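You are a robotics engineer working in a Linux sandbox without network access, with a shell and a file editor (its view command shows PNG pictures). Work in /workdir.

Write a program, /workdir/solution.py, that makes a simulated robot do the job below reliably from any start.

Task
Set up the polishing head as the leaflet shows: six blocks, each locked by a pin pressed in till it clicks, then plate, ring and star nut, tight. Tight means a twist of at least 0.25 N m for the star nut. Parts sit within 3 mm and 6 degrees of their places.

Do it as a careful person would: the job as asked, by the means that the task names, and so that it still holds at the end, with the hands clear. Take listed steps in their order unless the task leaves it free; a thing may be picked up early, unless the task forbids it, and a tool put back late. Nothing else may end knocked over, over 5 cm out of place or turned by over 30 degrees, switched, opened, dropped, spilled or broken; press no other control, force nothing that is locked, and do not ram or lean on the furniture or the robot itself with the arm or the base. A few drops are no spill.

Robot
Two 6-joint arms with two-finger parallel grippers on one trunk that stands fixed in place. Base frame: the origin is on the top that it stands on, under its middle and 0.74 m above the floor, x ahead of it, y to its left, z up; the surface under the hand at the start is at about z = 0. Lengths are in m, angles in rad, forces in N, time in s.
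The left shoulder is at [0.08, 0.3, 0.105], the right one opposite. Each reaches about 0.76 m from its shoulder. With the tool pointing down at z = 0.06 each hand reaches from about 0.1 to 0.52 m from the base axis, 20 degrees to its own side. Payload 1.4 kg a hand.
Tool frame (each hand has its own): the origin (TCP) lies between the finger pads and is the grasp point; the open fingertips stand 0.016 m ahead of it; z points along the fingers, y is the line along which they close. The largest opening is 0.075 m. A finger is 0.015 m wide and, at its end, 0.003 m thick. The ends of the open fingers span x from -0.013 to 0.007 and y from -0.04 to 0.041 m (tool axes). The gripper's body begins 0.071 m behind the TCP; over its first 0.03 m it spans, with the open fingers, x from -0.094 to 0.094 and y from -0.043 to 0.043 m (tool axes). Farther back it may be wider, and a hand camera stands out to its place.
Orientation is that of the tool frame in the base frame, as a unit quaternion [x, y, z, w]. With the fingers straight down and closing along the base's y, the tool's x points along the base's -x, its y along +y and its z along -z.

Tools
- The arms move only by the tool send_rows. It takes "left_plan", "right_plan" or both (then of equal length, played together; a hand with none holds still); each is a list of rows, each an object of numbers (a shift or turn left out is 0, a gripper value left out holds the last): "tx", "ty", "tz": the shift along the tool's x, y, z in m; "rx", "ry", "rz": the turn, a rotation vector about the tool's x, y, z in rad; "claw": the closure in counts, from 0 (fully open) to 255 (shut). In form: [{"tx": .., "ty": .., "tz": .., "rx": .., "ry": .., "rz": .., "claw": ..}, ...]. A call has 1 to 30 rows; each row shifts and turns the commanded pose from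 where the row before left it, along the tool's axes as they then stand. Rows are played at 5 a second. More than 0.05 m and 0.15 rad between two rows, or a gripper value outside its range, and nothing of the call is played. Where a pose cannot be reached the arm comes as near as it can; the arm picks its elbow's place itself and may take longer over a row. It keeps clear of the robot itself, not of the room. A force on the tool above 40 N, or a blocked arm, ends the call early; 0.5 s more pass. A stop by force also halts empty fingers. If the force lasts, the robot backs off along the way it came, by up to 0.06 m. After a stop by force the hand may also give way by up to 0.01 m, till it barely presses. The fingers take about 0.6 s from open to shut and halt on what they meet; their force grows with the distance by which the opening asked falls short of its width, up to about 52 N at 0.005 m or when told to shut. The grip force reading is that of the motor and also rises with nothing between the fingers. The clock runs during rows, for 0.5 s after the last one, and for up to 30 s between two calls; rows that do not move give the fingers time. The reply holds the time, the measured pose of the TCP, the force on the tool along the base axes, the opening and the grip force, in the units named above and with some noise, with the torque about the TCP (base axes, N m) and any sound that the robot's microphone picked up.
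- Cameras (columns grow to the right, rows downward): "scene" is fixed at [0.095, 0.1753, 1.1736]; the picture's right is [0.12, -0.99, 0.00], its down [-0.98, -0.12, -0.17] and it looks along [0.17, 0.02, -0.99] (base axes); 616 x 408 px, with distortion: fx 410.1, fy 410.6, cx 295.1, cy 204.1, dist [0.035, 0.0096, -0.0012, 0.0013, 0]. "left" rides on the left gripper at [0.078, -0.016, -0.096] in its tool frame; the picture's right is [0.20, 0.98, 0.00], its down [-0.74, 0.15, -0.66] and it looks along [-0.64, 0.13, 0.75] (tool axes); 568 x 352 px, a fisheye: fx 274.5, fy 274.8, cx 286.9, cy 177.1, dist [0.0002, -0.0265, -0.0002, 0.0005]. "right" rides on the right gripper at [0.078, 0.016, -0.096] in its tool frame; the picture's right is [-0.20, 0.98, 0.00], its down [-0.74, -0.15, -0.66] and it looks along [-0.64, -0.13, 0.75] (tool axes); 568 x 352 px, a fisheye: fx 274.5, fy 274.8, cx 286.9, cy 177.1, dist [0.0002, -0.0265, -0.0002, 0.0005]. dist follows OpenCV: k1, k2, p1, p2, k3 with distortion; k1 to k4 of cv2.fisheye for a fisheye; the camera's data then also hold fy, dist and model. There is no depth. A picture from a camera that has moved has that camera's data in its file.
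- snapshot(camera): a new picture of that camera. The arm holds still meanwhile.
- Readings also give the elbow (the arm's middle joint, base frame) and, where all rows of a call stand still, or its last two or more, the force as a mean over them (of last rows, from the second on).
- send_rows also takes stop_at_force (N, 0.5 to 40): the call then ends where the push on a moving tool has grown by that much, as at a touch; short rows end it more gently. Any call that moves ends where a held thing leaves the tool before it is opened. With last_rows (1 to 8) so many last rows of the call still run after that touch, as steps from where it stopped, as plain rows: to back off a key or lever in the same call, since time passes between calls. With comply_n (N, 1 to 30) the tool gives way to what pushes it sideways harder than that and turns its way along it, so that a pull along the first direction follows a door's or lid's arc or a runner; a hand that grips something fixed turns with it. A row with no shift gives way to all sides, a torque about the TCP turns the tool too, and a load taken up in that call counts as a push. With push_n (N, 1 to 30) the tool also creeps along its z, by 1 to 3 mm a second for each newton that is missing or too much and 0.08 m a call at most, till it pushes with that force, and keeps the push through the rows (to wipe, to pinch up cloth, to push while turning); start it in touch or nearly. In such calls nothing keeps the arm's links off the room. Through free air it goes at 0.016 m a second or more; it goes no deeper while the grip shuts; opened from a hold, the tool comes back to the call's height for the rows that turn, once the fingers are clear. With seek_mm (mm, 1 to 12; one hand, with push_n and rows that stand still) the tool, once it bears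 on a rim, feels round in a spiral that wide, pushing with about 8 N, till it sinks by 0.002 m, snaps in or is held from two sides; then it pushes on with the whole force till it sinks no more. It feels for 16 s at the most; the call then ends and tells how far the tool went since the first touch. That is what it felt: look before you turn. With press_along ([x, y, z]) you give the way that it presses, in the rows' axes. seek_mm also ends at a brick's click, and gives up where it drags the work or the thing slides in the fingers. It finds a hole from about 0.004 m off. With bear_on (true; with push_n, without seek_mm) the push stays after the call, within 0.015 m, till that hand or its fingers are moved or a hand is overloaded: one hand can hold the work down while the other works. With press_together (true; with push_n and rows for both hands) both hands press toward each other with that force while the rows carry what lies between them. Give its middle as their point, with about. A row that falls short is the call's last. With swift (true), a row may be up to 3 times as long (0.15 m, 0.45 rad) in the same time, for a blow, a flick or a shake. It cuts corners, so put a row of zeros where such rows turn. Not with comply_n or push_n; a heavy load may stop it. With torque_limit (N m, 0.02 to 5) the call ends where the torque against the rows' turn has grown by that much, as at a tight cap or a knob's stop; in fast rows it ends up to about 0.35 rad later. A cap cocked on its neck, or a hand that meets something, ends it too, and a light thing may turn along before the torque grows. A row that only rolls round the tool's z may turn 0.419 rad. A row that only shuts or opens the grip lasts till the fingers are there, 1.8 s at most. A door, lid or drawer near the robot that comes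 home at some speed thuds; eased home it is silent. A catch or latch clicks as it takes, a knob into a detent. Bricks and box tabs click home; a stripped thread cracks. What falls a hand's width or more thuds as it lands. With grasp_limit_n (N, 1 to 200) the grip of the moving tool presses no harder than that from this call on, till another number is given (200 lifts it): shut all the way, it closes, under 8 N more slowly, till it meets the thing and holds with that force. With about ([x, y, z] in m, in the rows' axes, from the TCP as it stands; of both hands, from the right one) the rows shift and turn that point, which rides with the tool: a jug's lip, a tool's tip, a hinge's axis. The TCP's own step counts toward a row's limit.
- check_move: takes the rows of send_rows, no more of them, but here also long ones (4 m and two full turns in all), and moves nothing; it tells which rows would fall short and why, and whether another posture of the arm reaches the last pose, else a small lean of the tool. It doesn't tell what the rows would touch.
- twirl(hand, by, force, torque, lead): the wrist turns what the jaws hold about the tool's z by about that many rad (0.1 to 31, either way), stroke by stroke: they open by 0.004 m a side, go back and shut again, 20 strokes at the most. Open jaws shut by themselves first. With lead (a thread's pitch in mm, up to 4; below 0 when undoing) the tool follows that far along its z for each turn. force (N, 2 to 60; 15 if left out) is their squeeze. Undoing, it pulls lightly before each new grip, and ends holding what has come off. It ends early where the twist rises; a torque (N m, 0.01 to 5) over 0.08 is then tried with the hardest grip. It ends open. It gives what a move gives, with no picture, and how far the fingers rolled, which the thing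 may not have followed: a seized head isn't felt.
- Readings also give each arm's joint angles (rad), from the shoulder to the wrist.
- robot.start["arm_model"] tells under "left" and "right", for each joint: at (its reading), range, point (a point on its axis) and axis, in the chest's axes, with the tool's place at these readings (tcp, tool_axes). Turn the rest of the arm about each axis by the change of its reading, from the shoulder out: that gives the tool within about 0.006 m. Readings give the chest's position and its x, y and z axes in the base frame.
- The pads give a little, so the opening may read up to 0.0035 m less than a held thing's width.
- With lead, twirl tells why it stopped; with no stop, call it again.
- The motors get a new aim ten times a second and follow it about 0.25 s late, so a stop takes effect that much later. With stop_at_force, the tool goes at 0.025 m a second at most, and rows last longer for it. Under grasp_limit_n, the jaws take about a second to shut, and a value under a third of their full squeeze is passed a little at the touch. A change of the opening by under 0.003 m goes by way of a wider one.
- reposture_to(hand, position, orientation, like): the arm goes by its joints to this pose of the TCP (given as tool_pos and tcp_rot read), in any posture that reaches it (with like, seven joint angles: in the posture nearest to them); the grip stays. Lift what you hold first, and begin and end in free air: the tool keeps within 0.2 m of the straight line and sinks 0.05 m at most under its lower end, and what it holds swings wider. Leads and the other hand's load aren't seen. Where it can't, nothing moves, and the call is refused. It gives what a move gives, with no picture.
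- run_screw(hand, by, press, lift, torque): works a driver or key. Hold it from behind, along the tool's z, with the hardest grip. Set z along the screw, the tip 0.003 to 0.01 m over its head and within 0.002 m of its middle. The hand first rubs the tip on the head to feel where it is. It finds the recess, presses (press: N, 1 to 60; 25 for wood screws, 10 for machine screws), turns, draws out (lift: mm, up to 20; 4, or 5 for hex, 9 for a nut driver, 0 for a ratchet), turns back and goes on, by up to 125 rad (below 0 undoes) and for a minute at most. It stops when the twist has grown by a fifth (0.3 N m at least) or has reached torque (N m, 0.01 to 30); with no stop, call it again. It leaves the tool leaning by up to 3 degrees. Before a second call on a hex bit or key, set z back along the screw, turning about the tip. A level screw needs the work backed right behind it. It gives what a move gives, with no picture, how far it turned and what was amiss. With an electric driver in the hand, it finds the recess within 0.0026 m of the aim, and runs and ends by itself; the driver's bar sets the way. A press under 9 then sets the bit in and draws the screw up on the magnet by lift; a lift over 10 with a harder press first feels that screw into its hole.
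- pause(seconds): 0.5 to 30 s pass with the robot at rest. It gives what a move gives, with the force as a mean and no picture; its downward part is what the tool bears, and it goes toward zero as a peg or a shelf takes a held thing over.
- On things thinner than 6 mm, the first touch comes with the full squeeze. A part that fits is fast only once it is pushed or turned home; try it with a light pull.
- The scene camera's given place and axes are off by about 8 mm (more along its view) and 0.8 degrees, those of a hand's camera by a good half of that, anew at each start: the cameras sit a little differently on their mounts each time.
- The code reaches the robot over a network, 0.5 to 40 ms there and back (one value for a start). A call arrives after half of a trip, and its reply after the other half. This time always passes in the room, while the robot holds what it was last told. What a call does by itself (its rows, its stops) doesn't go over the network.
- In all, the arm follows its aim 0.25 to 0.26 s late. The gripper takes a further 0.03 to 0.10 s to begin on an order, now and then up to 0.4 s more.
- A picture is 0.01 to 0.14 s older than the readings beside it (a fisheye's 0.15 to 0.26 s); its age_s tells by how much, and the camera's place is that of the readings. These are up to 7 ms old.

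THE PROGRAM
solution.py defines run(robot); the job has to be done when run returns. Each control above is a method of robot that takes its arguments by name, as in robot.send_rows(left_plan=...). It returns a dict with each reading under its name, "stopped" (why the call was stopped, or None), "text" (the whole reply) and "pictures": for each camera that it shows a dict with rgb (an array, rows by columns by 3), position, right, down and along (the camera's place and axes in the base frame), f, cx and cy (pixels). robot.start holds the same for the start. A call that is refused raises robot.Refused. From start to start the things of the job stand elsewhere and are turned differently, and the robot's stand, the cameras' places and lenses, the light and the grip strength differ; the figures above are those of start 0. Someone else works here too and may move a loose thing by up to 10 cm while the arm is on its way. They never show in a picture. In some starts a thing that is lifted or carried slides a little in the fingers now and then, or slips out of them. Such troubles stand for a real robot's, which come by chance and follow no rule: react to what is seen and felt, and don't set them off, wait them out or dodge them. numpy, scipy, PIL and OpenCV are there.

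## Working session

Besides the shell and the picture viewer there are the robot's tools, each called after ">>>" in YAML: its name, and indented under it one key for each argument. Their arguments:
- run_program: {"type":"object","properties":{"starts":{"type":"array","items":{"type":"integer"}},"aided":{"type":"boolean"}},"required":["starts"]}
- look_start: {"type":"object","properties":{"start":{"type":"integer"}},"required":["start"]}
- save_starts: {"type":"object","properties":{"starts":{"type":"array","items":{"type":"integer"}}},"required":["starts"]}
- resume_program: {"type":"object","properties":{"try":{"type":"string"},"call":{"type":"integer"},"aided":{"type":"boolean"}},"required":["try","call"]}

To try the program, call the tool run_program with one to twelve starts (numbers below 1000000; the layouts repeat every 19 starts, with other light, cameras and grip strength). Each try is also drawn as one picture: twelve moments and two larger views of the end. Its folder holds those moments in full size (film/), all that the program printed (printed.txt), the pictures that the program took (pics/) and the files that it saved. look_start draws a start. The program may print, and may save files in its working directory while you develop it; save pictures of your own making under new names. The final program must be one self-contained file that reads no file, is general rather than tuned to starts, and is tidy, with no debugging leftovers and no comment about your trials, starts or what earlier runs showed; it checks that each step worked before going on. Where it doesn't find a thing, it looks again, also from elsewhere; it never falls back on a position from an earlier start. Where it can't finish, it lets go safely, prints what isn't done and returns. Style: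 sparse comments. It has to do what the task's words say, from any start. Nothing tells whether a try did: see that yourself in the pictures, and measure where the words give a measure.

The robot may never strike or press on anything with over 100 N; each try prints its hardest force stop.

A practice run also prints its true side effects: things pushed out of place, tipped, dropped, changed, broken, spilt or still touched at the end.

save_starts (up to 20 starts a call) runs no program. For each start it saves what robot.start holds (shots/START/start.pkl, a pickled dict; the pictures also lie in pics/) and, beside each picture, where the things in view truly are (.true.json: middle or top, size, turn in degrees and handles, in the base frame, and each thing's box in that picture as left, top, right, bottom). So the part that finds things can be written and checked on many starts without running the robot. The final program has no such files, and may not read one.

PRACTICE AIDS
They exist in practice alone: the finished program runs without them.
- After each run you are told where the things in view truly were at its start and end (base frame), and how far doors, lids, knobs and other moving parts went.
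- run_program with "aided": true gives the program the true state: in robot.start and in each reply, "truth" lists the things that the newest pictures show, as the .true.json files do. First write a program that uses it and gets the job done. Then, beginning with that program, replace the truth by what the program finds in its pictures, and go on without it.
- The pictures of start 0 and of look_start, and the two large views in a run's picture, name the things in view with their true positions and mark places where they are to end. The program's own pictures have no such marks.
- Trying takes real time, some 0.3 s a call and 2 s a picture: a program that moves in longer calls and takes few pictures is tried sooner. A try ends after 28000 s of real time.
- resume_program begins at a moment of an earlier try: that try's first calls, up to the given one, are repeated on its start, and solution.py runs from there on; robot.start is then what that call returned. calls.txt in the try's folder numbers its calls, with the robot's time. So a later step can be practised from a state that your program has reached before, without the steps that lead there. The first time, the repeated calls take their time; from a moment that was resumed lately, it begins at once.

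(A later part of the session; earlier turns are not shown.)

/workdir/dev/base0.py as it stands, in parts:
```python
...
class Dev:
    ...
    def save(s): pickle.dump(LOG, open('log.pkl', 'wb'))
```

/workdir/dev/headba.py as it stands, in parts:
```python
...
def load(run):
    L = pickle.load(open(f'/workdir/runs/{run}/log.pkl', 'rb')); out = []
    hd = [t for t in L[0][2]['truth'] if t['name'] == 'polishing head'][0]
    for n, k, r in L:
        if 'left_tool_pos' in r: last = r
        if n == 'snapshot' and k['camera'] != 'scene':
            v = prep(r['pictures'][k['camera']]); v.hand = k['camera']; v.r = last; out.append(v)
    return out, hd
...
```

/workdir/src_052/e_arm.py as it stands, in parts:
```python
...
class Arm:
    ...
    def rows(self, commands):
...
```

View /workdir/v/end052_pins.png

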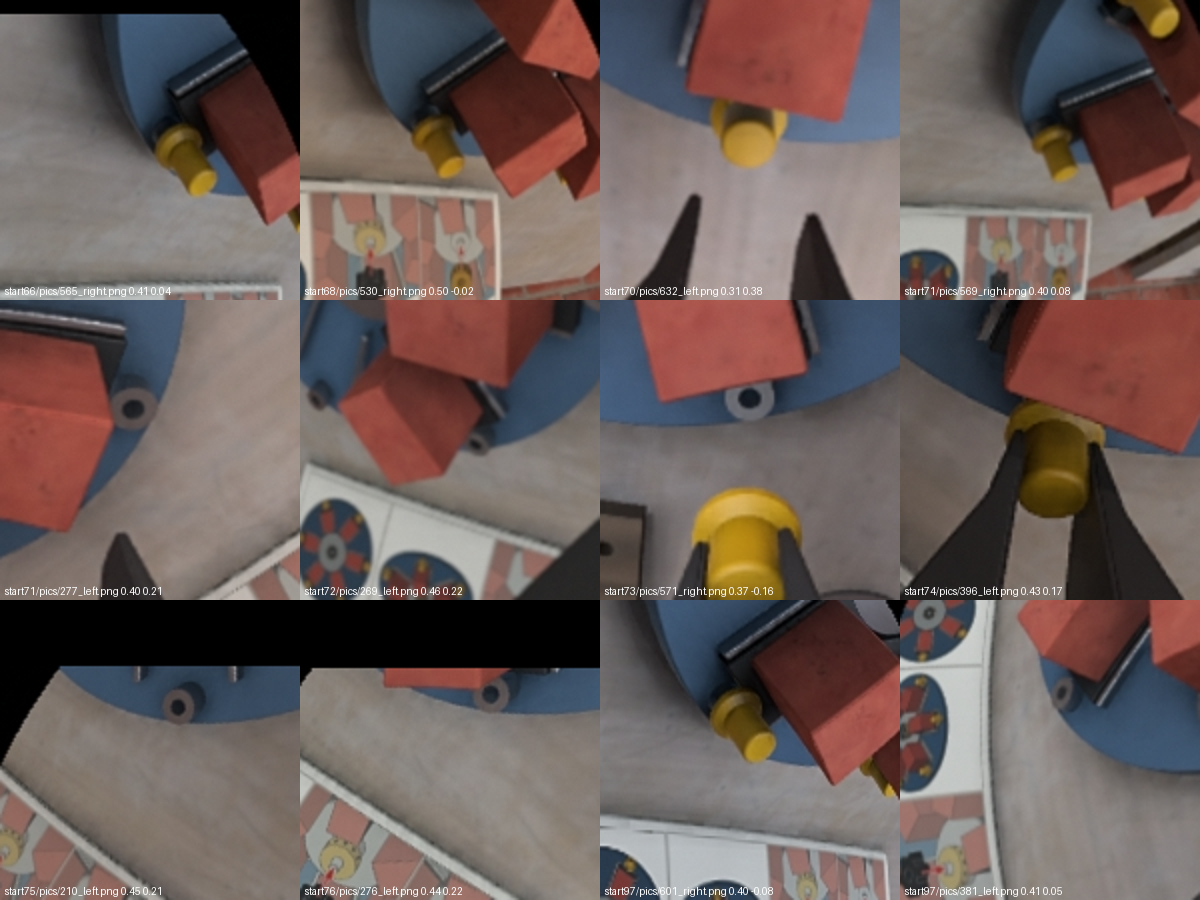

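```bash
cd /workdir; cat > dev/endcheck3.py <<'E'
import glob, json, numpy as np
from PIL import Image, ImageDraw
L=[(71,.404,.210),(72,.459,.220),(73,.371,-.164),(74,.425,.172),(75,.452,.215),(76,.442,.215),(97,.409,.053)]
cols=[]
for s,x,y in L:
    P=np.array([x,y,.058]); rows=[]
    for f in sorted(glob.glob(f'runs/052_start{s}/pics/*_[lr]*.png'),key=lambda f:int(f.split('/')[-1].split('_')[0])):
        j=json.load(open(f[:-3]+'json')); v=np.array([j['right'],j['down'],j['along']])@(P-j['position'])
        th=np.arctan2(np.hypot(*v[:2]),v[2]); r=th*(1+sum(k*th**(2*i+2) for i,k in enumerate(j['dist'])))
        rows.append((f,v,np.array([j['cx'],j['cy']])+j['f']*r*v[:2]/np.hypot(*v[:2])))
    k=max(i for i,r in enumerate(rows) if np.linalg.norm(r[1]-[0,0,.13])<.028)
    t=[]
    for f,v,px in rows[k:k+2]:
        im=Image.open(f).convert('RGB').crop((px[0]-70,px[1]-70,px[0]+70,px[1]+70)).resize((280,280),Image.BICUBIC)
        ImageDraw.Draw(im).text((5,265),f[9:],fill='white'); t.append(np.array(im))
    cols.append(np.hstack(t))
cols.append(cols[0]*0)
Image.fromarray(np.vstack([np.hstack(cols[i:i+2]) for i in range(0,8,2)])).save('v/end052_pins2.png')
E
python3 dev/endcheck3.py
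```

```text
(no output)
```

View /workdir/v/end052_pins2.png

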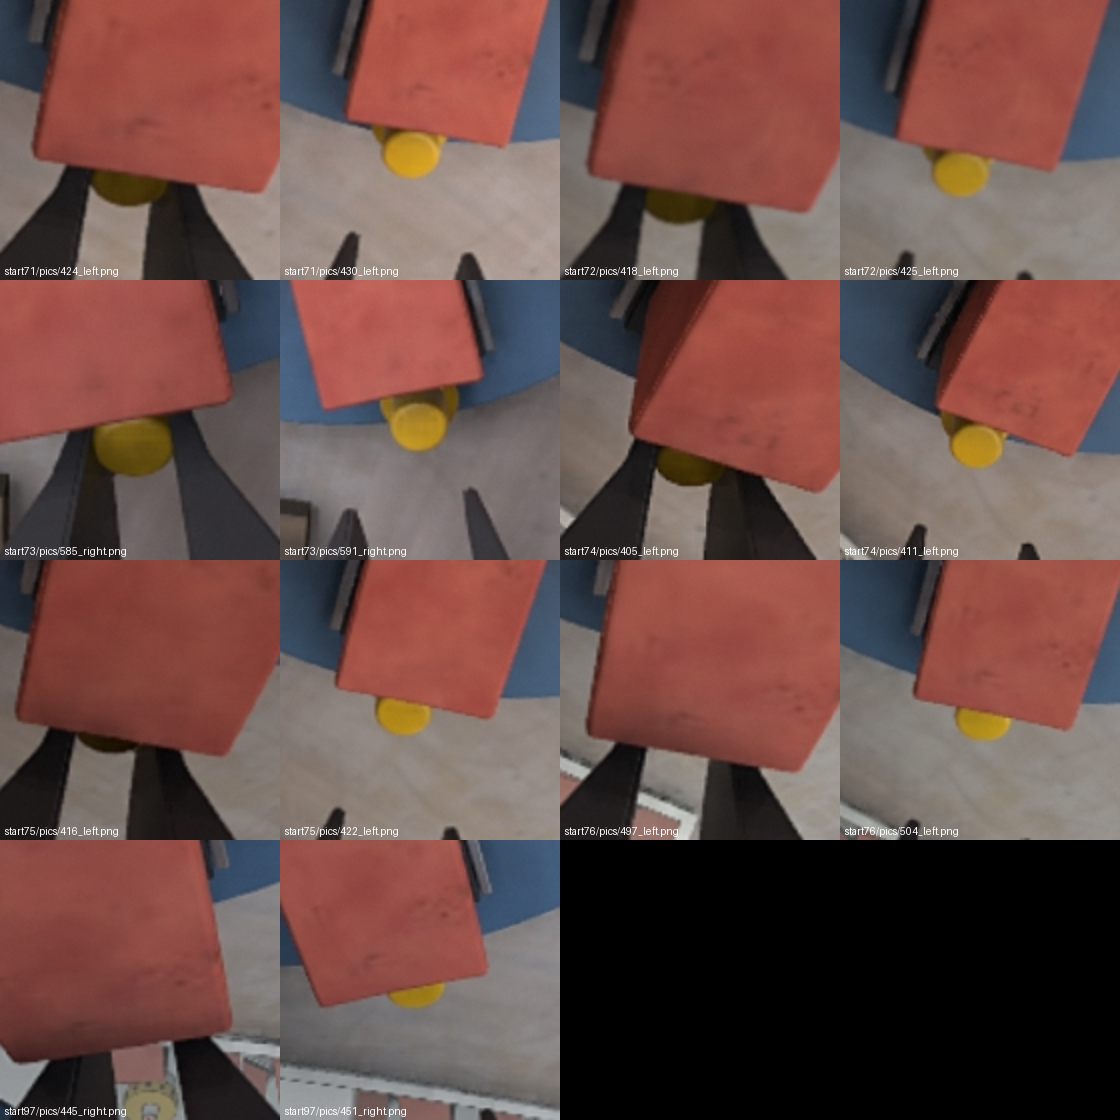

